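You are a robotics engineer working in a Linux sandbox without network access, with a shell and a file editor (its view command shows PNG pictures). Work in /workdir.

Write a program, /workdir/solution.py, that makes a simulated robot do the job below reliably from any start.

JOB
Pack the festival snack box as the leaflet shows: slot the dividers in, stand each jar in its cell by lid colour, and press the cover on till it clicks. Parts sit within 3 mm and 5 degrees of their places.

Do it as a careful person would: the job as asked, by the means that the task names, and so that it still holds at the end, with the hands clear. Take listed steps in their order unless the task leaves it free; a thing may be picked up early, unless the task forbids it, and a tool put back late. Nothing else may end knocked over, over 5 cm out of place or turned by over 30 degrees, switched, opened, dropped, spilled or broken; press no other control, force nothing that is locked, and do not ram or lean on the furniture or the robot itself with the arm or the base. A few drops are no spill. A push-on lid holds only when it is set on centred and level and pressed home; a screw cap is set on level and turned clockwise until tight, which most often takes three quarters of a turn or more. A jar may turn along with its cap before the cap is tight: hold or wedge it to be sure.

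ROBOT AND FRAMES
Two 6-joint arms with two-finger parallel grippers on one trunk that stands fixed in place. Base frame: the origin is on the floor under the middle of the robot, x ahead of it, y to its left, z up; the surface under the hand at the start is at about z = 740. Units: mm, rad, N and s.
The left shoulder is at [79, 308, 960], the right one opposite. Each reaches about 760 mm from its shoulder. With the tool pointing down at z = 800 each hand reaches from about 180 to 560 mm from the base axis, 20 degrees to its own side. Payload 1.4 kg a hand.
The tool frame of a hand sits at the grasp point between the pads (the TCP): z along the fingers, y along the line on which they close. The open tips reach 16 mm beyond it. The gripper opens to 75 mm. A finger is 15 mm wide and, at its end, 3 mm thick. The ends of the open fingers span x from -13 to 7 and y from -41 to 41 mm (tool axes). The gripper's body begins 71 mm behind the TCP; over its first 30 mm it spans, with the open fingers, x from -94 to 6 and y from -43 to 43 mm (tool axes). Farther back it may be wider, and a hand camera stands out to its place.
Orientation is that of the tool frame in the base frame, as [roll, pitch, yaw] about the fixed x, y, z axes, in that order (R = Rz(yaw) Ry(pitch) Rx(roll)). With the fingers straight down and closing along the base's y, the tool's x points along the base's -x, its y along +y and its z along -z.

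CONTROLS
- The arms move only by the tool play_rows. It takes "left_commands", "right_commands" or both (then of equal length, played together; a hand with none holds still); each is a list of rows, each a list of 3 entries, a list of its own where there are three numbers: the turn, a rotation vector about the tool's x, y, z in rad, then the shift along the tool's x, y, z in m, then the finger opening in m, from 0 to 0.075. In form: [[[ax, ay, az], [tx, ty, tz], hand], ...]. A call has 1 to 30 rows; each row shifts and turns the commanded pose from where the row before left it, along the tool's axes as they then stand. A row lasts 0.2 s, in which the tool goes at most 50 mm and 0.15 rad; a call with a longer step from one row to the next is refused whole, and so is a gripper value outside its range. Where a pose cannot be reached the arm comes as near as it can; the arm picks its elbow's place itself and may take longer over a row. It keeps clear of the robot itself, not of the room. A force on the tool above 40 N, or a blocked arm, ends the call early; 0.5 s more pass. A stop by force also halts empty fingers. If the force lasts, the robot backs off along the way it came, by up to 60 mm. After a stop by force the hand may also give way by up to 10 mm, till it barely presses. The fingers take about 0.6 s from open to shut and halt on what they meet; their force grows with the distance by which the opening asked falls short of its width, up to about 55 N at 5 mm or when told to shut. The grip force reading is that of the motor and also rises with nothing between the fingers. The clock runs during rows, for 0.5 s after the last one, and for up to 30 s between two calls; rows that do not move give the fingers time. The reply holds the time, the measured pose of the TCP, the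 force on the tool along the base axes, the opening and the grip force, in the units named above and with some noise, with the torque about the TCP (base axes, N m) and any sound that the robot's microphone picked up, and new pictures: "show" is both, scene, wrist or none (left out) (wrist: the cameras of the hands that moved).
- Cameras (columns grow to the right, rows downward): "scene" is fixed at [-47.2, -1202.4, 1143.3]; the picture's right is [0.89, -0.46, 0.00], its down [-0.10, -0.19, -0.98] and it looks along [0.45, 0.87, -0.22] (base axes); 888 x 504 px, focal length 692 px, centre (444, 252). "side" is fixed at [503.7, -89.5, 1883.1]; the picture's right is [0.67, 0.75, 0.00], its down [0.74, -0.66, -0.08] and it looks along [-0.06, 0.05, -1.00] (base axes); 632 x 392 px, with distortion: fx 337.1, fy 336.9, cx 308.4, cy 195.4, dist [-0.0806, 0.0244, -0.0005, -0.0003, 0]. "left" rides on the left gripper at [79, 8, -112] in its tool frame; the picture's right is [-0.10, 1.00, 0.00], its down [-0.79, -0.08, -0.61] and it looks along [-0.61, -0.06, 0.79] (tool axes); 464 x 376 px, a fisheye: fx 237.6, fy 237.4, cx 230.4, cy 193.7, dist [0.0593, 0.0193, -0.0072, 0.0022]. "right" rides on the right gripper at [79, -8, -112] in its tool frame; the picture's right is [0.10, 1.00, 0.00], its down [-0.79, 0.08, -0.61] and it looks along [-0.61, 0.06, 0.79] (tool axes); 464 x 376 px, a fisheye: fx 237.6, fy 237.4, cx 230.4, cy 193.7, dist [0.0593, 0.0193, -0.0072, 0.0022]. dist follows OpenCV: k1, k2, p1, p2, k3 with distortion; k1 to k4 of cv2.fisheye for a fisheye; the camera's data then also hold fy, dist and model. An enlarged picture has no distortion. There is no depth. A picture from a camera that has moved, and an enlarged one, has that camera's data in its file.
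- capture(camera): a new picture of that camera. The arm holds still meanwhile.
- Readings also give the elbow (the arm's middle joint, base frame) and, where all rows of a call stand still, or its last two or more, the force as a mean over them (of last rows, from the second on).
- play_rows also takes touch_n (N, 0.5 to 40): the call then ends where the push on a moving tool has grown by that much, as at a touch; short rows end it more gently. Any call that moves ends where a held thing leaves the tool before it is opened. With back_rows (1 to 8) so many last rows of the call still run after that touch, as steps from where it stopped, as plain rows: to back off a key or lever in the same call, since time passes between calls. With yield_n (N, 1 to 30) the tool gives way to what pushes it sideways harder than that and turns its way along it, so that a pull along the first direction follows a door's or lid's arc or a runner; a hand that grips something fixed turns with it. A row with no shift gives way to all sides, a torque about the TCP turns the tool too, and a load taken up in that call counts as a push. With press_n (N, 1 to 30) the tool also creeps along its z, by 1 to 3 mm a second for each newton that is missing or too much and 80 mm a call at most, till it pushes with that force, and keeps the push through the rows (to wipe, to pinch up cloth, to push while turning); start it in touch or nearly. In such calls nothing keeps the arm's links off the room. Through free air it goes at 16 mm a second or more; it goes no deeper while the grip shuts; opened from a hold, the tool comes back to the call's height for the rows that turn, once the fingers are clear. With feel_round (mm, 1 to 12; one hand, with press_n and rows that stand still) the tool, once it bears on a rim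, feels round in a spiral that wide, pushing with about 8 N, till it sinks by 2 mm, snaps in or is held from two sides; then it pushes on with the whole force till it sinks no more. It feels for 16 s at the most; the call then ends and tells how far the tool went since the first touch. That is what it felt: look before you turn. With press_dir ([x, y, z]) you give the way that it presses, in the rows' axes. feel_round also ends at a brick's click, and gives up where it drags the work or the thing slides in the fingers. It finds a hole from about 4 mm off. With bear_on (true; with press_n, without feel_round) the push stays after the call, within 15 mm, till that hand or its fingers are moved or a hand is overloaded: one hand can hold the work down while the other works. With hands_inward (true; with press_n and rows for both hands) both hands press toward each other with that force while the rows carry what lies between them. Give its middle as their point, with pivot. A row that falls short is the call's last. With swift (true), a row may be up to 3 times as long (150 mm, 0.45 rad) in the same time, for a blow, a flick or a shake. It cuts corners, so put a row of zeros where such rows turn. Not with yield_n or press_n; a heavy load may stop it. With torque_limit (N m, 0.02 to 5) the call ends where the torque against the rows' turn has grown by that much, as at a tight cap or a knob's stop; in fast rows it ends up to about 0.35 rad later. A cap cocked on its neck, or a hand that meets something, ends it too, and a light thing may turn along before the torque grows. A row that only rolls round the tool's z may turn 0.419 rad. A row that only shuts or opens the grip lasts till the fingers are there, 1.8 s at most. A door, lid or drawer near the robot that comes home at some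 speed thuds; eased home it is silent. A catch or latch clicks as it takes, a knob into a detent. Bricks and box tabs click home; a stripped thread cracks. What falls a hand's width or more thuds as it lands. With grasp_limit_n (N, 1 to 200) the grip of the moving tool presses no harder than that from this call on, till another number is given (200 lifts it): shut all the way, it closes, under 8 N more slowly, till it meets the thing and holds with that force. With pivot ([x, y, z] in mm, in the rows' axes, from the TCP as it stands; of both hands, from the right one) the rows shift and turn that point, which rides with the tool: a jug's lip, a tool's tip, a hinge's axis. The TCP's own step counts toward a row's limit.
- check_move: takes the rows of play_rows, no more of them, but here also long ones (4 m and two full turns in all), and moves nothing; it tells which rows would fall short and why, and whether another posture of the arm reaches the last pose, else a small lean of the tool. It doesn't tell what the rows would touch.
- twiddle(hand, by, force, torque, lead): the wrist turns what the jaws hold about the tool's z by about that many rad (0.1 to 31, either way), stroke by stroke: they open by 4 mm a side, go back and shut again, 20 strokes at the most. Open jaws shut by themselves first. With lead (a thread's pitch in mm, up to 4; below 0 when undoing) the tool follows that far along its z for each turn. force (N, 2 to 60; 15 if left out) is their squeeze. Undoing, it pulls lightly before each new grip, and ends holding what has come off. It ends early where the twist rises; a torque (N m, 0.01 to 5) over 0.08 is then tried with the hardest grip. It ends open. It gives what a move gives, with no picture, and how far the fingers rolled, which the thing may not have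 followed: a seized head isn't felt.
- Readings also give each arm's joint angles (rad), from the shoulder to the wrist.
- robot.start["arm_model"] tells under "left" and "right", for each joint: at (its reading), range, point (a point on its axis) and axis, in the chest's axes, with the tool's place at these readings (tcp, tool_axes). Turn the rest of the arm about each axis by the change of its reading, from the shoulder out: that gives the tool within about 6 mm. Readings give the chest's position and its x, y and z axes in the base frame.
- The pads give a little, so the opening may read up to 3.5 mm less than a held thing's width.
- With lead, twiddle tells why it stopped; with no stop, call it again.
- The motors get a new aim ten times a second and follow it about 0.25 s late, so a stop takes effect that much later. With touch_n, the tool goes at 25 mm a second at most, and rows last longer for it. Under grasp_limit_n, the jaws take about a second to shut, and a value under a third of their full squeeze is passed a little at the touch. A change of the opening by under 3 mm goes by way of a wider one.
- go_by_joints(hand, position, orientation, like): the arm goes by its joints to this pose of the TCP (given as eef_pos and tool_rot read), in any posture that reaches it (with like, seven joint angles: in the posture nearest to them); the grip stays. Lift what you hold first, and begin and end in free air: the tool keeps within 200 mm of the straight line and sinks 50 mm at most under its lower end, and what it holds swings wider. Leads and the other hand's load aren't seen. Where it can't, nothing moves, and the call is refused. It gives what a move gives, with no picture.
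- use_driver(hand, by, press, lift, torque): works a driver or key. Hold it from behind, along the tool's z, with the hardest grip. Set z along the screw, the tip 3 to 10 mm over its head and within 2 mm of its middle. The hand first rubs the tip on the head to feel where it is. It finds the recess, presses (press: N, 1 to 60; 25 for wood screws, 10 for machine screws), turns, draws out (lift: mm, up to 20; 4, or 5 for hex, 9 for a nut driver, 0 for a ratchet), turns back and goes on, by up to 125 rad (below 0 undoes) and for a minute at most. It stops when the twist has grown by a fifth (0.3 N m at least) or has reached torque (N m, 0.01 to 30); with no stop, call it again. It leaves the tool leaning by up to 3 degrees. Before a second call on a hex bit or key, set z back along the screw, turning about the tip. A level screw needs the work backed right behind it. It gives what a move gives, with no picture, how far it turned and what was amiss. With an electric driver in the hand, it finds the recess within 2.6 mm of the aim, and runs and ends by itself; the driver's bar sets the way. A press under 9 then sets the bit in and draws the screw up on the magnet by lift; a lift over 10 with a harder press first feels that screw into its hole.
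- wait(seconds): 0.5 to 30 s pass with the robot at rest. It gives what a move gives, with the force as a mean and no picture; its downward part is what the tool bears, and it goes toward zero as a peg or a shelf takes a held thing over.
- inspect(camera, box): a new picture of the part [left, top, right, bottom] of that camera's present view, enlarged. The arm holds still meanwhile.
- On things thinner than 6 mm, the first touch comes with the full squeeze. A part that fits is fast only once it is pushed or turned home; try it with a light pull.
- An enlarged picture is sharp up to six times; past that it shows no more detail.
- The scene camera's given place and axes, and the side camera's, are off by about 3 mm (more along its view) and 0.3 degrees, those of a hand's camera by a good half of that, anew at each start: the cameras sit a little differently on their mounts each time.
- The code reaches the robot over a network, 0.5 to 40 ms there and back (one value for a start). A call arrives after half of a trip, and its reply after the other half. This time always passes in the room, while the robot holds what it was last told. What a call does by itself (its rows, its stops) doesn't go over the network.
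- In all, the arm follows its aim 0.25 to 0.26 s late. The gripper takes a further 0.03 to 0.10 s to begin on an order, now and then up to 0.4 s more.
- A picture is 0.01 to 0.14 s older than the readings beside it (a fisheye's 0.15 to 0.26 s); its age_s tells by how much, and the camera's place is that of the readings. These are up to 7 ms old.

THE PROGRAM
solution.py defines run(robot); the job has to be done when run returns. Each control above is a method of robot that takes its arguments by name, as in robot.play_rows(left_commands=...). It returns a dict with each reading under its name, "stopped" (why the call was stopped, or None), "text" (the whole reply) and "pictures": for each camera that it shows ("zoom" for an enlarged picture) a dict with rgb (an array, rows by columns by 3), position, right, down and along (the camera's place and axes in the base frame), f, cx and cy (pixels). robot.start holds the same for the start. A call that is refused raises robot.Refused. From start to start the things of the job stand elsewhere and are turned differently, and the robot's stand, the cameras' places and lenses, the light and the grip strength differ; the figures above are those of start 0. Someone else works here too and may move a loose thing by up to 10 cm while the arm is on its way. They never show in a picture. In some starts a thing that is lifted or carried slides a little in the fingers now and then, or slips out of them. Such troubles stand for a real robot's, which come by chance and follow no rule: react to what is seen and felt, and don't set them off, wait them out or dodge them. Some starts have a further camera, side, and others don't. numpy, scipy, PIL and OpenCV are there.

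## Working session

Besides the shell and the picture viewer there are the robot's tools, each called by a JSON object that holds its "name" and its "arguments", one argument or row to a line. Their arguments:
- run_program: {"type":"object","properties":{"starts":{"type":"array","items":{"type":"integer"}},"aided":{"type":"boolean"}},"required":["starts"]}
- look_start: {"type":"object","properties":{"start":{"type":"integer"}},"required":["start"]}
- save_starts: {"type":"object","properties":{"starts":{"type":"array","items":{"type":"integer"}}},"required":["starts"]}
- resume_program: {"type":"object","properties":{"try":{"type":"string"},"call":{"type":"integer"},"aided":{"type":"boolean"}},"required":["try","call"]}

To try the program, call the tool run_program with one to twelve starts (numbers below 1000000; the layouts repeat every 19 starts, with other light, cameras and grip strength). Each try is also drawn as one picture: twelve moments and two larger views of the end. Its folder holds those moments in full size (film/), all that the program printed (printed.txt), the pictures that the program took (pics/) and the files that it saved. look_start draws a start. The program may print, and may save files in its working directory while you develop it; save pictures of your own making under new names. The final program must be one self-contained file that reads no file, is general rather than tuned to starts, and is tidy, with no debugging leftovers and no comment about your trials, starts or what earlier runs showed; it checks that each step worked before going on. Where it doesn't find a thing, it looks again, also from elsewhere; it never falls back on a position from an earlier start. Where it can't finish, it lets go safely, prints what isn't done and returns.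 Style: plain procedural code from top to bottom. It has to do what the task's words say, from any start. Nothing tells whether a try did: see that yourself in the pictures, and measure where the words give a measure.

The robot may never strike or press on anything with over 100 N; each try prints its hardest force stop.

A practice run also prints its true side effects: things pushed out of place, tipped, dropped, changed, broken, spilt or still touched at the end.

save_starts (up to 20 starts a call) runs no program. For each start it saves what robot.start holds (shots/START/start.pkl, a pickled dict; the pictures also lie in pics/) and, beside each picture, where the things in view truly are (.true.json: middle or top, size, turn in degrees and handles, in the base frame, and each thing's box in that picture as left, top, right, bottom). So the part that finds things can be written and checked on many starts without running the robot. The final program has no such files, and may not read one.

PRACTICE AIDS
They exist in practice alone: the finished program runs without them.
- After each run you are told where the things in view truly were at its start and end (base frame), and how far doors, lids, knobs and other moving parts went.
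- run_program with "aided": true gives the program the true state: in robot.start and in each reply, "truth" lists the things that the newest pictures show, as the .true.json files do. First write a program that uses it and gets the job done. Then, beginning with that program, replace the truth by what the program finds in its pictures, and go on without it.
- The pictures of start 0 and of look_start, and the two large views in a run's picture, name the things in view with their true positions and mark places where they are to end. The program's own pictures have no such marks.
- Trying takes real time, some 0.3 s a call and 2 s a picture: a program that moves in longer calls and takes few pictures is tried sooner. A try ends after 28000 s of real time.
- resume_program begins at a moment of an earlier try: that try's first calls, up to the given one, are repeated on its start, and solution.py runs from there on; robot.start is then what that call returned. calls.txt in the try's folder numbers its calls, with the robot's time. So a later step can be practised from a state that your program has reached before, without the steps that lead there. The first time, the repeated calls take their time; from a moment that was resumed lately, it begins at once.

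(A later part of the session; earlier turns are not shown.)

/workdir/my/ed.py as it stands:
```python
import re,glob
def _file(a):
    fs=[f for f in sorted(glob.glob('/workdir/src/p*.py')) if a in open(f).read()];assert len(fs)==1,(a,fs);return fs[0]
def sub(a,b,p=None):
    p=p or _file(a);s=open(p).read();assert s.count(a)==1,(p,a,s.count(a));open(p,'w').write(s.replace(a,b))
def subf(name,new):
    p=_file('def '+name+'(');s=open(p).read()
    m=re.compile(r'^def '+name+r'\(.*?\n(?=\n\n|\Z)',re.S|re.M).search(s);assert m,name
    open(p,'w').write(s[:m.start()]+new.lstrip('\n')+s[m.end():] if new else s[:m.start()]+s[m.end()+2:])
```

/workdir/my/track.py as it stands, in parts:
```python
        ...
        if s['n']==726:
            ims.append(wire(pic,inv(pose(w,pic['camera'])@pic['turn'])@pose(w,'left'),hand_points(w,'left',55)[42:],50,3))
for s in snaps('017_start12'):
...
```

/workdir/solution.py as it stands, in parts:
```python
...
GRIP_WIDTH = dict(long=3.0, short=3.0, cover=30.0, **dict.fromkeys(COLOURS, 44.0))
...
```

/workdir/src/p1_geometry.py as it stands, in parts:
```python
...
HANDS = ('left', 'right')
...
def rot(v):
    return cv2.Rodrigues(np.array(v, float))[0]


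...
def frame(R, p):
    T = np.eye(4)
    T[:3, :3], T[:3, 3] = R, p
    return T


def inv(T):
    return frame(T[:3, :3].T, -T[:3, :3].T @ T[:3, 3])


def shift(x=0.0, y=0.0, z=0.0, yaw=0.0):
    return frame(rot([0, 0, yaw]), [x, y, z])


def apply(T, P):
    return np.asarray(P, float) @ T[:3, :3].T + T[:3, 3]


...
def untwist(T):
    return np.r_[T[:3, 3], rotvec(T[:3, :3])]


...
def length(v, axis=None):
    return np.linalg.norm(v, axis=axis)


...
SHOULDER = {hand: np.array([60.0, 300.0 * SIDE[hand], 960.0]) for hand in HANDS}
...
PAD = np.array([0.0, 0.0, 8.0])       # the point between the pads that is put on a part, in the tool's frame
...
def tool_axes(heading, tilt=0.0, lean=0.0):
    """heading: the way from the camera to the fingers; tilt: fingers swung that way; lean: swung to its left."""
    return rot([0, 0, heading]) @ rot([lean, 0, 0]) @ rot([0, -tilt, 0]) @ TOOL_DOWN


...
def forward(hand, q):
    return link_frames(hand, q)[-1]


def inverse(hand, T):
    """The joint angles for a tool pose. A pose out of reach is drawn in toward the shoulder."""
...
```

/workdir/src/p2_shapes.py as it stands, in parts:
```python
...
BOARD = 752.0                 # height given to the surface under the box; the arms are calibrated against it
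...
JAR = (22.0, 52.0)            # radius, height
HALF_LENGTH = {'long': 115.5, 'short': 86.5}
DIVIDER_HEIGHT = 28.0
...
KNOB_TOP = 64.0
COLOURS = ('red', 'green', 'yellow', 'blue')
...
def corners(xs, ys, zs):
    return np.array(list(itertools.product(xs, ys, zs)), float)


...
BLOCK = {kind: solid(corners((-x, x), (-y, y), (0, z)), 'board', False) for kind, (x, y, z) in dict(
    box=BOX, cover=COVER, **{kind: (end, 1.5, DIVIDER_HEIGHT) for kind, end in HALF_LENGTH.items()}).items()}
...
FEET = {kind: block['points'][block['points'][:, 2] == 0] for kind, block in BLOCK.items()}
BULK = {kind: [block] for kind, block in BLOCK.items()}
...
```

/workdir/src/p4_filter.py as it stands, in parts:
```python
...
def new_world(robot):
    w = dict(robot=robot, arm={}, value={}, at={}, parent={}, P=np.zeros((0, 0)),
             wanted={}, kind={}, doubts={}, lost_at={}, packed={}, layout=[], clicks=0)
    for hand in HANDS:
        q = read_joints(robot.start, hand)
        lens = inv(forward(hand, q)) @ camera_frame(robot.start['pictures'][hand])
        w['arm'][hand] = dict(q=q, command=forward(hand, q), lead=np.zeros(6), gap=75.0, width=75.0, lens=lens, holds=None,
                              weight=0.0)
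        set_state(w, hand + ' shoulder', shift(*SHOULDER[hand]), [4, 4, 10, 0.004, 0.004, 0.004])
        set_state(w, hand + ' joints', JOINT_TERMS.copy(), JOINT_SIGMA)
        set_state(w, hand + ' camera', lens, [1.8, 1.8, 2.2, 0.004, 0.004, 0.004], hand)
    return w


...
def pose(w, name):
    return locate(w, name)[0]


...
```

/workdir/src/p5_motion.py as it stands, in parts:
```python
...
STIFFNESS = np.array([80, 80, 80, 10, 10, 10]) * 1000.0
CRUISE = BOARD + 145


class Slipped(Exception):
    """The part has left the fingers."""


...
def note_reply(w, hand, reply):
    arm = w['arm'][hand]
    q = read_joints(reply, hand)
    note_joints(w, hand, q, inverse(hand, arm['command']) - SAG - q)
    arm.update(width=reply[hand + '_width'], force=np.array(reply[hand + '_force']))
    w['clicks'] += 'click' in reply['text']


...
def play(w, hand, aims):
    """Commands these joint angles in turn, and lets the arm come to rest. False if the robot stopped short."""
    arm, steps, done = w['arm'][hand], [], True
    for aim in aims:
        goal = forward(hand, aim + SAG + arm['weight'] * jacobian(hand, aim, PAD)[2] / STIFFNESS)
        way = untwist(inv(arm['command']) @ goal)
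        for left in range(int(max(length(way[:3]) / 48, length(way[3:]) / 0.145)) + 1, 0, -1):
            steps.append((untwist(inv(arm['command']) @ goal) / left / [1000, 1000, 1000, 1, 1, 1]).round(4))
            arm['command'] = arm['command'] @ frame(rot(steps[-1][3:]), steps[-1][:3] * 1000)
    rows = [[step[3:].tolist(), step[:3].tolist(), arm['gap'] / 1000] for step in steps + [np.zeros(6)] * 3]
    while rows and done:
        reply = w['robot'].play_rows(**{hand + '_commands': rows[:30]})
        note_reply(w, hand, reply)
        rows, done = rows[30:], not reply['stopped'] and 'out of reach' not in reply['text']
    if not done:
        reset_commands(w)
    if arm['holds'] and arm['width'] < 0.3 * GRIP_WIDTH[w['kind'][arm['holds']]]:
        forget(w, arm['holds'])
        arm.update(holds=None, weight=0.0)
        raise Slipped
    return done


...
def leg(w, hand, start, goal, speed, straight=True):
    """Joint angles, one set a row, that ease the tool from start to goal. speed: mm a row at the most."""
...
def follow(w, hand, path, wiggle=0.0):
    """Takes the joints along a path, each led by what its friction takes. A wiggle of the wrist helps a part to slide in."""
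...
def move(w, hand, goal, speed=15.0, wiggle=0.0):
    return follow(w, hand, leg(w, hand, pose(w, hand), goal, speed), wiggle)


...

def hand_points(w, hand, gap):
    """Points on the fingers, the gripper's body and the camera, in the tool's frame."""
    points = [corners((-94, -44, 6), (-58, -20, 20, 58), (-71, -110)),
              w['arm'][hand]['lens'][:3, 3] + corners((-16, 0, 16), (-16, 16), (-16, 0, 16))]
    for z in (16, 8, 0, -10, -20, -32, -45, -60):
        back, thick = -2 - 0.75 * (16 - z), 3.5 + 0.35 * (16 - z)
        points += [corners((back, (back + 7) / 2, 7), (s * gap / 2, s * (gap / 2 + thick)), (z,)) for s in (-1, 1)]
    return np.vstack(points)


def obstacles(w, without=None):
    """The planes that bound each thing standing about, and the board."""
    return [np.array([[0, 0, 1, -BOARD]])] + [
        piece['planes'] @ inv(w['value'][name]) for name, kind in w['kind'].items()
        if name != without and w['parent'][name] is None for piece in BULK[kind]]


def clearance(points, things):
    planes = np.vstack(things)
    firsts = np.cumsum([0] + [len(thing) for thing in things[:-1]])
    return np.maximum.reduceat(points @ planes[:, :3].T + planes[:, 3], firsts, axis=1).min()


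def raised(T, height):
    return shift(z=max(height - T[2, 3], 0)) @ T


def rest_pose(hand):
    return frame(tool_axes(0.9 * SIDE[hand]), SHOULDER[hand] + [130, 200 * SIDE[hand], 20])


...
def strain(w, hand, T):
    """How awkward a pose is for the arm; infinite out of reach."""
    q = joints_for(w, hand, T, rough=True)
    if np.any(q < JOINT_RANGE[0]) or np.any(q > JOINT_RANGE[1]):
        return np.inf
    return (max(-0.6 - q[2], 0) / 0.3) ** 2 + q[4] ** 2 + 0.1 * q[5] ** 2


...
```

View /workdir/my/a.png

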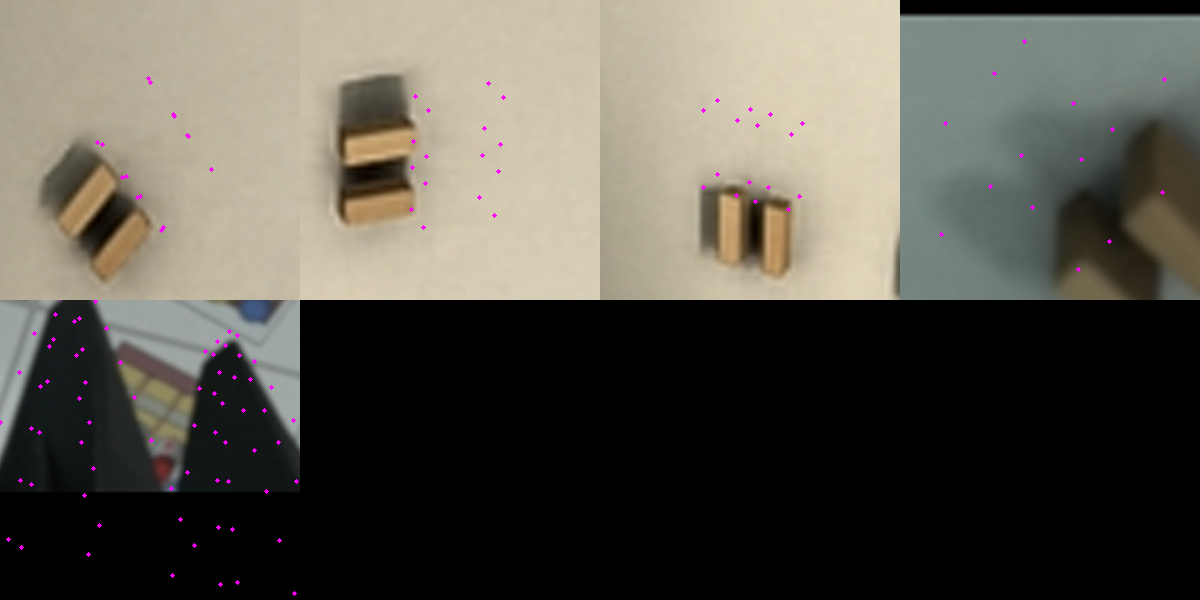

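```bash
cd /workdir && cp -r src my/src_before_recovery && python3 -c "import scipy,cv2;print(scipy.__version__,cv2.__version__)" && cat my/plantest.py && cat > src/p7_plan.py <<'E'
# ---------------------------------------------------------------- choosing grasps

def grip(axes, point, closing, width, gap, cost):
    """A way to hold a part. closing marks the part's axes that the pads may close along; gap is the opening before."""
    return dict(tool=frame(axes, point - axes @ PAD), closing=np.array(closing), width=width, gap=gap, cost=cost)


def divider_grips(on_top, across):
    """By the top edge at these places along it, or across the width if the divider lies flat."""
    grips = [grip(tool_axes(0, tilt), [x, 0, 20.5], [0, 1, 0], 3, 20, 2 * tilt ** 2 + (x / 60) ** 2 + (x > 0))
             for tilt in np.arange(0, 0.75, 0.1) for x in on_top]
    return grips + [grip(rot([np.pi / 2, 0, 0]) @ tool_axes(heading, tilt), [side * x, 0, DIVIDER_HEIGHT / 2], [0, 0, 1],
                         DIVIDER_HEIGHT, 39, 10 * tilt ** 2 + (x / 50) ** 2)
                    for heading in (0, np.pi) for tilt in (-0.3, 0, 0.3, 0.6) for x in across for side in (-1, 1)]


GRIPS = dict.fromkeys(COLOURS, [grip(tool_axes(0, tilt), [0, 0, 44.5], [1, 1, 0], 44, 53, 2 * tilt ** 2 + (tilt < 0))
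                                for tilt in np.r_[-15, -12, -9:10, 12, 15, 18] / 10])
GRIPS.update(long=divider_grips((-20, -42, -74, 20), (20, 74, 92, 107)), short=divider_grips((0, -52), (12, 52, 66, 78)),
             cover=[grip(tool_axes(heading, tilt), [0, 0, 58], [1, 1, 0], 30, 55, 2 * tilt ** 2)
                    for heading in np.arange(12) * np.pi / 12 for tilt in np.arange(0, 0.75, 0.1)])


def grasp_at(w, hand, tool, gap, things, may_sink):
    """The cost of a pose of the open hand. Fingertips that would sink into the board are lifted onto it."""
    cost = strain(w, hand, tool) if tool[2, 2] < -0.5 else np.inf
    if cost == np.inf:
        return dict(cost=cost)
    points = apply(tool, hand_points(w, hand, gap))
    sunk = max(BOARD - points[:, 2].min(), 0)
    room = clearance(points + [0, 0, sunk], things)
    if room < -1 or points[:, 2].min() < BOARD - may_sink:
        return dict(cost=np.inf)
    cost = max(cost, strain(w, hand, backed(tool, 38))) + (max(7 - room, 0) / 3) ** 2 + 5 * tool[2, 1] ** 2
    return dict(cost=cost, tool=shift(z=sunk) @ tool, gap=gap, on_board=sunk > 0)


def grasps(w, name, T, leans=()):
    """For each hand and grip, the easiest grasp of the part at T. By its top edge a divider may be held leaning."""
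    kind, things, found = w['kind'][name], obstacles(w, name), {}
    turns = [shift(yaw=turn) for turn in np.linspace(0, 2 * np.pi, 24 if kind in COLOURS else 2, endpoint=False)]
    for hand, (number, way) in itertools.product(HANDS, enumerate(GRIPS[kind])):
        best = dict(cost=np.inf)
        for lean in [0] + [side * lean for lean in leans for side in (-1, 1) if way['width'] < 10]:
            cost = way['cost'] + min(50 * abs(lean), 8 + 5 * abs(lean))
            gap, leaning = way['gap'] + 65 * max(abs(lean) - 0.15, 0), T @ rolled(lean)
            for turn in turns if cost < best['cost'] else ():
                grasp = grasp_at(w, hand, leaning @ turn @ way['tool'], gap, things, 14 if way['closing'][2] else -3)
                if cost + grasp['cost'] < best['cost']:
                    found[hand, number] = best = dict(grasp, cost=cost + grasp['cost'], lean=abs(lean))
    return found


def free_spots(w, name):
    """Spots on the board among the parts' first places with room for a jar, those between the arms first."""
    box = pose(w, 'box')
    things = obstacles(w, name) + [BLOCK['box']['planes'] @ inv(box)]
    points = apply(box, corners(range(-200, 100, 20), range(-400, 400, 20), (0,)))
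    spots = []
    for point in sorted(points, key=lambda point: max(length(point - SHOULDER[hand]) for hand in HANDS)):
        if (np.max(w['area'] @ [*point[:2], 1]) < -JAR[0] and clearance(point[None], things) > 2 * JAR[0]
                and all(length(point - spot) > 70 for spot in spots)):
            spots.append(point)
    return [shift(*spot) for spot in spots[:12]]


def ledges(w, name):
    """Poses of a divider that lies flat across a near corner of the box or the cover, its top edge outward."""
    found = []
    for support, kind in w['kind'].items():
        if kind in ('box', 'cover'):
            T, top = pose(w, support), BLOCK[kind]['points'][:, 2].max()
            for corner, skew in itertools.product(FEET[kind], (0, -0.35, 0.35)):
                outward = np.arctan2(*np.sign(corner[1::-1])) + skew
                ledge = T @ shift(*corner[:2], top + 1.5, outward + np.pi / 2) @ shift(y=40) @ rolled(np.pi / 2)
                above = apply(ledge, corners(np.linspace(-1.1, 1.1, 25) * HALF_LENGTH[w['kind'][name]], (0,), (-10, 14, 38)))
                if apply(T, corner)[0] < T[0, 3] and clearance(above, obstacles(w, name)) > 0:
                    found.append(ledge)
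    return found


def stopovers(w, name):
    """Where a part can be left to be gripped anew: the places for the last stop, and those for a stop before that."""
    if w['kind'][name] in HALF_LENGTH:
        yield from [ledges(w, name)] * 2
    elif w['kind'][name] in COLOURS:
        spots = free_spots(w, name)
        yield spots
        yield spots + [T @ shift(z=JAR[0], yaw=turn) @ rolled(np.pi / 2) @ shift(z=-JAR[1] / 2)
                       for T in spots[::2] for turn in np.arange(4) * np.pi / 2]


def best_transfer(w, name, source, puts):
    """The easiest way to take the part at source with a hand and a grip that can also put it down."""
    takes = grasps(w, name, source, (0.2, 0.4, 0.6, 0.75) if source[2, 2] < 0.99 else ())
    plans = [dict(cost=take['cost'] + puts[hand, number]['cost'], name=name, hand=hand, grip=GRIPS[w['kind'][name]][number],
                  take=take, put=puts[hand, number]) for (hand, number), take in takes.items() if (hand, number) in puts]
    return min(plans, key=lambda plan: plan['cost'], default=None)


def plan_transfer(w, names, place):
    """The next transfer on the way of one of these parts to a place in the box: straight there, else to a stopover."""
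    def puts_at(name, T, onward=0.0):
        found = grasps(w, name, T, () if onward else np.arange(1, 6) * 0.03)
        return {key: dict(put, cost=put['cost'] + onward, place=inv(pose(w, 'box')) @ T, last=not onward)
                for key, put in found.items()}

    puts = {name: puts_at(name, pose(w, 'box') @ place) for name in names}
    plans = [plan for name in names if (plan := best_transfer(w, name, pose(w, name), puts[name]))]
    if plans:
        return min(plans, key=lambda plan: plan['cost'])
    for name in names:
        for stops in stopovers(w, name):
            ways = [way for T in stops if (onward := best_transfer(w, name, T, puts[name]))
                    for way in puts_at(name, T, onward['cost']).items()]
            puts[name] = dict(sorted(ways, key=lambda way: -way[1]['cost']))
            if plan := best_transfer(w, name, pose(w, name), puts[name]):
                return plan
    return None


E
python3 - <<'E'
exec(open('/workdir/my/ed.py').read())
sub("def apply(T, P):","""def rolled(angle):
    return frame(rot([angle, 0, 0]), 0)


def apply(T, P):""")
subf('hand_points','''
def hand_points(w, hand, gap):
    """Points on the fingers, the gripper's body and the camera, in the tool's frame."""
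    finger = FINGER + [0, gap / 2, 0]
    return np.vstack([finger, finger * [1, -1, 1], GRIPPER_BODY, CAMERA_BODY + w['arm'][hand]['lens'][:3, 3]])
''')
sub("""CRUISE = BOARD + 145
""","""CRUISE = BOARD + 145
FINGER = np.array([(x, y, 16 - h) for h in (0, 8, 16, 26, 36, 48, 61, 76)
                   for x, thick in ((-2 - 0.75 * h, 0.35), (2.5 - 0.4 * h, 0.35), (7, 0.1)) for y in (0, 3.5 + thick * h)])
GRIPPER_BODY = corners((-94, -44, 6), (-58, -20, 20, 58), (-71, -110))
CAMERA_BODY = corners((-16, 0, 16), (-16, 16), (-16, 0, 16))
""")
subf('obstacles','''
def obstacles(w, without=None):
    """The planes that bound each thing standing about."""
    return w['fixtures'] + [piece['planes'] @ inv(w['value'][name]) for name, kind in w['kind'].items()
                            if name != without and w['parent'][name] is None for piece in BULK[kind]]
''')
sub('''def rest_pose(hand):''','''def backed(tool, distance):
    """The tool drawn back upward, in the plane between its fingers."""
    up = [0, 0, 1] - tool[2, 1] * tool[:3, 1]
    return shift(*up * distance / length(up)) @ tool


def rest_pose(hand):''')
subf('travel','''
def travel_height(w, hand, start, end):
    """The height at which the hand and its load pass over everything, however they swing on the way."""
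    points, held = hand_points(w, hand, 75), w['arm'][hand]['holds']
    if held:
        points = np.vstack([points, apply(w['value'][held], BLOCK[w['kind'][held]]['points'])])
    postures = np.linspace(inverse(hand, raised(start, CRUISE)), inverse(hand, raised(end, CRUISE)), 12)
    return CRUISE + max(BOARD + KNOB_TOP + 8 - min(apply(forward(hand, q), points)[:, 2].min() for q in postures), 0)


def travel(w, hand, goal):
    """Takes the hand to the goal over the top of everything."""
    for _ in range(3):
        here = pose(w, hand)
        if length((here - goal)[:2, 3]) < 10 and length(untwist(inv(here) @ goal)[3:]) < 0.1:
            return move(w, hand, goal, 25)
        height = travel_height(w, hand, here, goal)
        start, end = raised(here, height), raised(goal, height)
        path = leg(w, hand, here, start, 35) if here[2, 3] < height - 5 else []
        path += leg(w, hand, start, end, 42, straight=False)
        path += leg(w, hand, end, goal, 25) if goal[2, 3] < height else []
        if follow(w, hand, path):
            return True
    return False
''')
sub("""    if arm['holds'] and arm['width'] < 0.3 * GRIP_WIDTH[w['kind'][arm['holds']]]:""","""    if arm['holds'] and arm['width'] < 0.3 * arm['grip']['width']:""")
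sub("""    w['clicks'] += 'click' in reply['text']""","""    w['sounds'].append(str(reply.get('heard')))""")
sub("packed={}, layout=[], clicks=0)","packed={}, fixtures=[], sounds=[])")
E
```

```text
1.16.1 4.12.0
exec(open('/workdir/my/dbg.py').read())
def true_world(s):
    start=pickle.load(open(f'shots/{s}/start.pkl','rb'))
    w=new_world(types.SimpleNamespace(start=start));tr={}
    for f in glob.glob(f'shots/{s}/**/*.true.json',recursive=True):
        J=json.load(open(f));J=J if isinstance(J,list) else J['things']
        for t in J:
            if t['name'] in KIND: tr[tuple(t['centre'])]=t
    X0=min(k[0] for k,t in tr.items() if t['name']=='long divider')+175;Y0=[k[1] for k,t in tr.items() if t['name']=='long divider'][0]
    for n,k,T in [('box','box',shift(X0,Y0,BOARD)),('cover 1','cover',shift(X0+13,Y0+290,BOARD))]+[(f"{KIND[t['name']]} {i}",KIND[t['name']],shift(c[0],c[1],BOARD,np.pi/2)) for i,(c,t) in enumerate(tr.items())]:
        set_state(w,n,T,[0]*6);w['kind'][n]=k
    return w
def descr(w,h,T):
    return f"h{np.degrees(np.arctan2(-T[0,1],T[1,1])):.0f}/e{np.degrees(joints_for(w,h,T)[2]):.0f}"
if __name__=='__main__':
  for s in map(int,sys.argv[1:]):
    w=true_world(s);plan=read_leaflet(w);B=pose(w,'box');t0=time.time();out=[]
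    goals=[('long',shift(x,0,FLOOR,np.pi/2)) for x in (29,-29)]+[('short',shift(0,y,FLOOR)) for y in (-58,0,58)]+[(c,shift(58-58*i,87-58*j,FLOOR)) for i,r in enumerate(plan) for j,c in enumerate(r)]+[('cover',shift(z=23))]
    for k,G in goals:
        P=[(plan_transfer(w,n,pose(w,n),B@G),n) for n in w['kind'] if w['kind'][n]==k and n not in w['packed']]
        if not P: continue
        (c,h,a,b),n=min(P,key=lambda p:p[0][0])
        w['value'][n]=B@G;w['packed'][n]=G
        out.append(f"{k[:2]} -" if h is None else f"{k[:2]} {h[0]} c{c:.1f} t{np.degrees(np.arcsin(-a[2,0])):.0f} {descr(w,h,a)} {descr(w,h,b)}"+(f" a{apply(inv(B@G)@b,PAD)[0]:.0f} l{b[2,1]:.2f}" if k in HALF_LENGTH else ''))
    print(s,B[:2,3],round(time.time()-t0),' | '.join(out))
```

```bash
cd /workdir; wc -l src/*; cat build.sh; ls my runs
```

```text
  150 src/p1_geometry.py
  138 src/p2_shapes.py
  127 src/p3_vision.py
  174 src/p4_filter.py
  238 src/p5_motion.py
  175 src/p6_find.py
  121 src/p7_plan.py
  216 src/p8_steps.py
 1339 total
#!/bin/sh
# dev build by default; "final" strips the tracing
cd /workdir
if [ "$1" = final ]; then cat src/p*.py | grep -v '# DEV$' > solution.py; else cat src/p*.py my/dev.py $1 > solution.py; fi
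python3 -c "compile(open('solution.py').read(),'s','exec')"
my:
a.png
b.png
ba.py
c.png
c1.py
cal.pkl
cov.py
dbg.py
dev.py
e1.py
e2.py
e3.py
e4.py
e5.py
e6.py
e7.py
e8.py
ed.py
fake.py
kin.py
l1.py
l2.py
leads.pkl
m1.py
m1.txt
m10.py
m11.py
m12.py
m13.py
m14.py
m15.py
m16.py
m2.py
m3.py
m4.py
m5.py
m6.py
m7.py
m8.py
m9.py
mont.py
mv0.py
mv1.py
names.py
obs.pkl
pl.py
plantest.py
scenes0.png
scenes12.png
scenes18.png
scenes6.png
show.py
src_before_recovery
t.py
track.py
tri.py
tshort.py
vis.py
x1.py
x5.py
x6.py
x7.py
x8.py

runs:
002_start8
003_start8
004_start12
004_start8
005_start12
006_start18
007_start12
008_start12
009_start0
009_start1
009_start16
009_start2
009_start5
009_start6
010_start16
011_start12
011_start3
012_start0
012_start1
012_start2
012_start3
012_start5
012_start6
013_start12
013_start3
014_start0
014_start2
015_start0
016_start12
016_start8
017_start12
017_start6
018_start6
019_start6
020_start6
021_start6
022_start6
```

```bash
cd /workdir; cat src/p1_geometry.py src/p2_shapes.py
```

```text
"""Packs the festival snack box: dividers, jars by lid colour, cover.

The hand cameras measure the parts by fitting their outlines. One Kalman filter holds the places of all
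parts together with the errors of both arms' readings. Units are mm, rad and N.
"""
import itertools

import cv2
import numpy as np
from scipy.linalg import block_diag
from scipy.ndimage import correlate1d
from scipy.spatial import ConvexHull
from scipy.spatial.transform import Rotation

HANDS = ('left', 'right')
SIDE = {'left': 1.0, 'right': -1.0}
OTHER = {'left': 'right', 'right': 'left'}


# ---------------------------------------------------------------- frames

def rot(v):
    return cv2.Rodrigues(np.array(v, float))[0]


def rotvec(R):
    return Rotation.from_matrix(R).as_rotvec()


def frame(R, p):
    T = np.eye(4)
    T[:3, :3], T[:3, 3] = R, p
    return T


def inv(T):
    return frame(T[:3, :3].T, -T[:3, :3].T @ T[:3, 3])


def shift(x=0.0, y=0.0, z=0.0, yaw=0.0):
    return frame(rot([0, 0, yaw]), [x, y, z])


def rolled(angle):
    return frame(rot([angle, 0, 0]), 0)


def apply(T, P):
    return np.asarray(P, float) @ T[:3, :3].T + T[:3, 3]


def twist(v):
    return frame(rot(v[3:]), v[:3])


def untwist(T):
    return np.r_[T[:3, 3], rotvec(T[:3, :3])]


def adjoint(T):
    """Carries a small shift and turn from the frame T into the frame in which T is given."""
    x, y, z = T[:3, 3]
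    A = np.zeros((6, 6))
    A[:3, :3] = A[3:, 3:] = T[:3, :3]
    A[:3, 3:] = np.array([[0, -z, y], [z, 0, -x], [-y, x, 0]]) @ T[:3, :3]
    return A


def yaw_of(T):
    return np.arctan2(T[1, 0], T[0, 0])


def length(v, axis=None):
    return np.linalg.norm(v, axis=axis)


# ---------------------------------------------------------------- the arms' kinematics

SHOULDER = {hand: np.array([60.0, 300.0 * SIDE[hand], 960.0]) for hand in HANDS}
LINKS = np.array([[0, 0, 0], [20, 0, 0], [0, 0, 264], [245, 0, 60], [0, 0, -74], [0, 0, 0]], float)
AXES = np.array([[0, 0, 1], [0, 1, 0], [0, 1, 0], [0, 1, 0], [1, 0, 0], [0, 0, 1]], float)
TOOL_DOWN = np.diag([-1.0, 1.0, -1.0])
FLANGE = frame(TOOL_DOWN, [-44, 0, -166.3])
PAD = np.array([0.0, 0.0, 8.0])       # the point between the pads that is put on a part, in the tool's frame
LONGEST_SPAN = 513.5
JOINT_RANGE = np.radians([[-100, -60, -60, -82, -80, -112], [100, 100, 65, -7, 80, 112]])


def tool_axes(heading, tilt=0.0, lean=0.0):
    """heading: the way from the camera to the fingers; tilt: fingers swung that way; lean: swung to its left."""
    return rot([0, 0, heading]) @ rot([lean, 0, 0]) @ rot([0, -tilt, 0]) @ TOOL_DOWN


def link_frames(hand, q):
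    frames = [frame(np.eye(3), SHOULDER[hand])]
    for link, axis, angle in zip(LINKS, AXES, q):
        frames.append(frames[-1] @ frame(rot(axis * angle), link))
    return np.array(frames[1:] + [frames[-1] @ FLANGE])


def forward(hand, q):
    return link_frames(hand, q)[-1]


def inverse(hand, T):
    """The joint angles for a tool pose. A pose out of reach is drawn in toward the shoulder."""
    wrist = (T @ inv(FLANGE))[:3, 3] - SHOULDER[hand]
    swing = np.arctan2(wrist[1], wrist[0])
    M = rot([0, 0, -swing]) @ T[:3, :3] @ TOOL_DOWN
    pitch, lean, roll = np.arctan2(M[0, 2], M[2, 2]), -np.arcsin(M[1, 2]), np.arctan2(M[1, 0], M[1, 1])
    out = length(wrist[:2]) - LINKS[1, 0] - LINKS[4, 2] * np.sin(pitch)
    up = wrist[2] - LINKS[4, 2] * np.cos(pitch)
    out = min(out, np.sqrt(max(LONGEST_SPAN ** 2 - up ** 2, 0)))
    span, upper, fore = np.hypot(out, up), length(LINKS[2]), length(LINKS[3])
    at_shoulder = np.arccos(np.clip((upper ** 2 + span ** 2 - fore ** 2) / (2 * upper * span), -1, 1))
    at_wrist = np.arccos(np.clip((fore ** 2 + span ** 2 - upper ** 2) / (2 * fore * span), -1, 1))
    shoulder = np.pi / 2 - np.arctan2(up, out) - at_shoulder
    forearm = at_wrist - np.arctan2(up, out) + np.arctan2(LINKS[3, 2], LINKS[3, 0])
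    return np.array([swing, shoulder, forearm - shoulder, pitch - forearm, lean, roll])


def jacobian(hand, q, point=(0, 0, 0)):
    """Shift of a point of the tool and turn of the tool, in base axes, for each joint."""
    frames = link_frames(hand, q)
    axes = np.einsum('nij,nj->ni', frames[:6, :3, :3], AXES)
    return np.c_[np.cross(axes, apply(frames[-1], point) - frames[:6, :3, 3]), axes].T


def weight_torques(hand, q):
    """Rough torques of the arm's own weight on its joints, in N m."""
    frames = link_frames(hand, q)
    centres = np.vstack([frames[2:5, :3, 3], apply(frames[5], [0, 0, -70])])
    weights = np.outer([15, 10, 5, 7], [0, 0, -0.001])
    return np.array([np.cross(centres - T[:3, 3], weights)[max(j - 2, 0):].sum(0) @ T[:3, :3] @ AXES[j]
                     for j, T in enumerate(frames[:6])])


def band(hand, q):
    """The joints stick until the command leads them by this much."""
    return np.radians([0.48, 0.38 + 0.11 * weight_torques(hand, q)[1], 1.03, 0.9, 0.78, 0.83])


def read_joints(reply, hand):
    """The joint angles of a reply, counted as above, and refined by the finer reading of the tool's place."""
    q = np.delete(np.array(reply[hand + '_joint angles'], float), 2) - np.array([0, 0, 1, 1, 1, 0]) * np.pi / 2
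    q *= [-SIDE[hand], 1, 1, 1, SIDE[hand], SIDE[hand]]
    J = jacobian(hand, q)[:3]
    return q + J.T @ np.linalg.solve(J @ J.T + np.eye(3) * 140.0 ** 2, reply[hand + '_eef_pos'] - forward(hand, q)[:3, 3])


# ---------------------------------------------------------------- the parts of the kit

BOARD = 752.0                 # height given to the surface under the box; the arms are calibrated against it
BOX = (89.5, 118.6, 33.0)     # half depth, half width, height
FLOOR = 4.0
PITCH = 58.0
CELLS = PITCH * np.array([(x, y) for x in (1, 0, -1) for y in (1.5, 0.5, -0.5, -1.5)])
JAR = (22.0, 52.0)            # radius, height
HALF_LENGTH = {'long': 115.5, 'short': 86.5}
DIVIDER_HEIGHT = 28.0
COVER = (93.8, 123.3, 37.0)
LEDGE = 8.0                   # height of the ledges by which the cover rests on the box
KNOB_TOP = 64.0
COLOURS = ('red', 'green', 'yellow', 'blue')

# Usual, lowest and highest tint (log R/G, log G/B) of each material.
PAINT = {
    'board':  ((0.03, 0.12), (-0.2, -0.2), (0.3, 0.5)),
    'ivory':  ((0.05, 0.2), (-0.15, -0.15), (0.3, 0.8)),
    'bright': ((0.05, 0.15), (-0.15, -0.15), (0.3, 0.7)),
    'maroon': ((0.95, 0.15), (0.35, -0.4), (2.6, 1.2)),
    'gold':   ((0.25, 1.0), (-0.05, 0.3), (0.55, 2.5)),
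    'orange': ((0.7, 1.0), (0.3, 0.3), (1.2, 2.5)),
    'amber':  ((0.7, 1.0), (0.22, 0.3), (1.2, 2.5)),
    'red':    ((1.2, 0.0), (0.25, -0.4), (2.8, 0.5)),
    'green':  ((-0.9, 0.55), (-2.8, 0.05), (-0.15, 1.6)),
    'blue':   ((-0.6, -0.8), (-2.0, -2.0), (0.0, -0.15)),
    'yellow': ((0.2, 1.4), (-0.05, 0.35), (0.5, 3.0)),
    'brown':  ((0.3, 0.35), (-0.3, -0.3), (1.0, 1.5)),
    'hand':   ((0.05, 0.05), (-0.3, -0.3), (0.5, 0.8)),
}
PAINT_NUMBER = {paint: number for number, paint in enumerate(PAINT)}
LIT = [PAINT_NUMBER['bright'], PAINT_NUMBER['amber']]      # the dividers' top faces, which catch the light
USUAL, LOWEST, HIGHEST = np.array(list(PAINT.values())).transpose(1, 0, 2)


def solid(points, paint, traced=True, spacing=4.0):
    """A convex piece. Its marks lie along its edges: place, direction and the normals of the two faces."""
    points = np.array(points, float)
    hull = ConvexHull(points)
    normals, marks = hull.equations[:, :3], []
    for i, neighbours in enumerate(hull.neighbors if traced else []):
        for k, j in enumerate(neighbours):
            if i < j and normals[i] @ normals[j] < 0.9999:
                a, b = points[np.delete(hull.simplices[i], k)]
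                count = int(length(b - a) / spacing + 0.7)
                marks += [np.r_[a + (n + 0.5) / count * (b - a), (b - a) / length(b - a), normals[i], normals[j]]
                          for n in range(count)]
    planes = hull.equations[np.unique(hull.equations.round(4) + 0.0, axis=0, return_index=True)[1]]
    return dict(points=points, planes=planes, paint=PAINT_NUMBER[paint], marks=np.reshape(marks, (-1, 12)),
                middle=points.mean(0), radius=length(points - points.mean(0), 1).max())


def corners(xs, ys, zs):
    return np.array(list(itertools.product(xs, ys, zs)), float)


def rings(*sizes):
    turn = np.arange(32) * np.pi / 16
    return np.vstack([np.c_[r * np.cos(turn), r * np.sin(turn), np.full(32, z)] for r, z in sizes])


def box_shape(x=BOX[0], y=BOX[1], top=BOX[2], wall=2.5, rib=4.85, deep=5.5, floor=FLOOR):
    shape = [solid(corners((-x, x), (-y, y), (0, floor)), 'gold', False)]
    for s in (-1, 1):
        shape += [solid(corners((s * x, s * (x - wall)), (-y, y), (floor, top)), 'maroon'),
                  solid(corners((-x, x), (s * y, s * (y - wall)), (floor, top)), 'maroon'),
                  solid(corners((s * x, s * (x + 10)), (-62, 62), (0, 6.5)), 'hand', False),
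                  solid(corners((-54, 54), (s * y, s * (y + 10)), (0, 6.5)), 'hand', False)]
        for side in (-1, 1):
            cut = [(side * u, z) for u, z in ((1.8, floor), (rib, floor), (rib, top), (4.2, top), (1.8, top - 4))]
            shape += [solid([(s * (x - wall - d), at + u, z) for u, z in cut for d in (0, deep)], 'gold')
                      for at in (-PITCH, 0, PITCH)]
            shape += [solid([(at + u, s * (y - wall - d), z) for u, z in cut for d in (0, deep)], 'gold')
                      for at in (-PITCH / 2, PITCH / 2)]
    return shape


def jar_shape(colour, radius=JAR[0], neck=39.6, top=JAR[1], bevel=1.5, flat=20.0):
    return [solid(rings((radius, neck), (radius, top - bevel), (flat, top)), colour),
            solid(rings((20.5, 0), (20.5, neck)), 'brown', False)]


def plate(cut, paint):
    return solid([(x, y, z) for x, z in cut for y in (-1.5, 1.5)], paint)


def long_shape(end=HALF_LENGTH['long'], top=DIVIDER_HEIGHT, mouth=3.8, bevel=2.5):
    shape = [plate([(s * x, z) for s in (-1, 1) for x, z in ((end - bevel, 0), (end, bevel), (end, 14))], 'ivory')]
    for a, b in itertools.pairwise((-2 * end, -PITCH, 0, PITCH, 2 * end)):
        cut = [(np.clip(x, -end, end), z) for u, z in ((1.8, 14), (1.8, top - 2.5), (mouth, top - 0.1), (mouth, top))
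               for x in (a + u, b - u)]
        shape += [plate(cut[:6], 'ivory'), plate(cut[4:], 'bright')]
    return shape


def short_shape(end=HALF_LENGTH['short'], top=DIVIDER_HEIGHT, bevel=2.5, notch=2.0):
    shape = [plate([(x, z) for x in (-end, end) for z in (top - 0.1, top)], 'amber'),
             plate([(x, z) for x in (-end, end) for z in (14, top - 0.1)], 'orange'),
             plate([(s * (PITCH / 2 - notch), z) for s in (-1, 1) for z in (0, 14)], 'orange')]
    cut = ((PITCH / 2 + notch, 14), (PITCH / 2 + notch, 0), (end - bevel, 0), (end, bevel), (end, 14))
    return shape + [plate([(s * x, z) for x, z in cut], 'orange') for s in (-1, 1)]


def cover_shape(x=COVER[0], y=COVER[1], roof=COVER[2], top=KNOB_TOP, wall=3.2, band=4.4, head=14.9, stem=9.0, thick=9.6):
    shape = [solid(rings((stem, top - thick - 4), (head, top - thick), (head, top - 1.5), (head - 1.5, top)), 'gold', spacing=3),
             solid(rings((stem, roof + 4), (stem, top - thick - 4)), 'gold'),
             solid(rings((14, roof), (stem, roof + 4)), 'gold')]
    for s in (-1, 1):
        shape += [solid(corners((s * x, s * (x - wall)), (-y, y), (0, band)), 'gold'),
                  solid(corners((-x, x), (s * y, s * (y - wall)), (0, band)), 'gold'),
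                  solid(corners((s * (x - wall), s * (x - 6)), (-58, 58), (LEDGE, LEDGE + 1)), 'gold')]
    return shape


def hand_shape(gap):
    """What a hand hides in the pictures, with a margin."""
    shape = [solid(corners((-94, 8), (-58, 58), (-110, -68)), 'hand', False),
             solid(corners((-84, -4), (-40, 40), (-270, -110)), 'hand', False)]
    for s in (-1, 1):
        tip = corners((-5, 8), (s * (gap / 2 - 2), s * (gap / 2 + 5)), (18,))
        root = corners((-70, 8), (s * (gap / 2 - 1), s * (gap / 2 + 32)), (-70,))
        shape.append(solid(np.vstack([tip, root]), 'hand', False))
    return shape


SHAPES = dict(box=box_shape(), long=long_shape(), short=short_shape(), cover=cover_shape(),
              **{colour: jar_shape(colour) for colour in COLOURS})
# The block that each kind fills, the corners of its underside, and the pieces of it that a hand must keep off.
BLOCK = {kind: solid(corners((-x, x), (-y, y), (0, z)), 'board', False) for kind, (x, y, z) in dict(
    box=BOX, cover=COVER, **{kind: (end, 1.5, DIVIDER_HEIGHT) for kind, end in HALF_LENGTH.items()}).items()}
BLOCK.update(dict.fromkeys(COLOURS, solid(rings((JAR[0], 0), JAR)[::2], 'board', False)))
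FEET = {kind: block['points'][block['points'][:, 2] == 0] for kind, block in BLOCK.items()}
BULK = {kind: [block] for kind, block in BLOCK.items()}
BULK.update(cover=[BLOCK['cover'], SHAPES['cover'][0]],
            box=[piece for piece in SHAPES['box'] if piece['paint'] == PAINT_NUMBER['maroon']])
```

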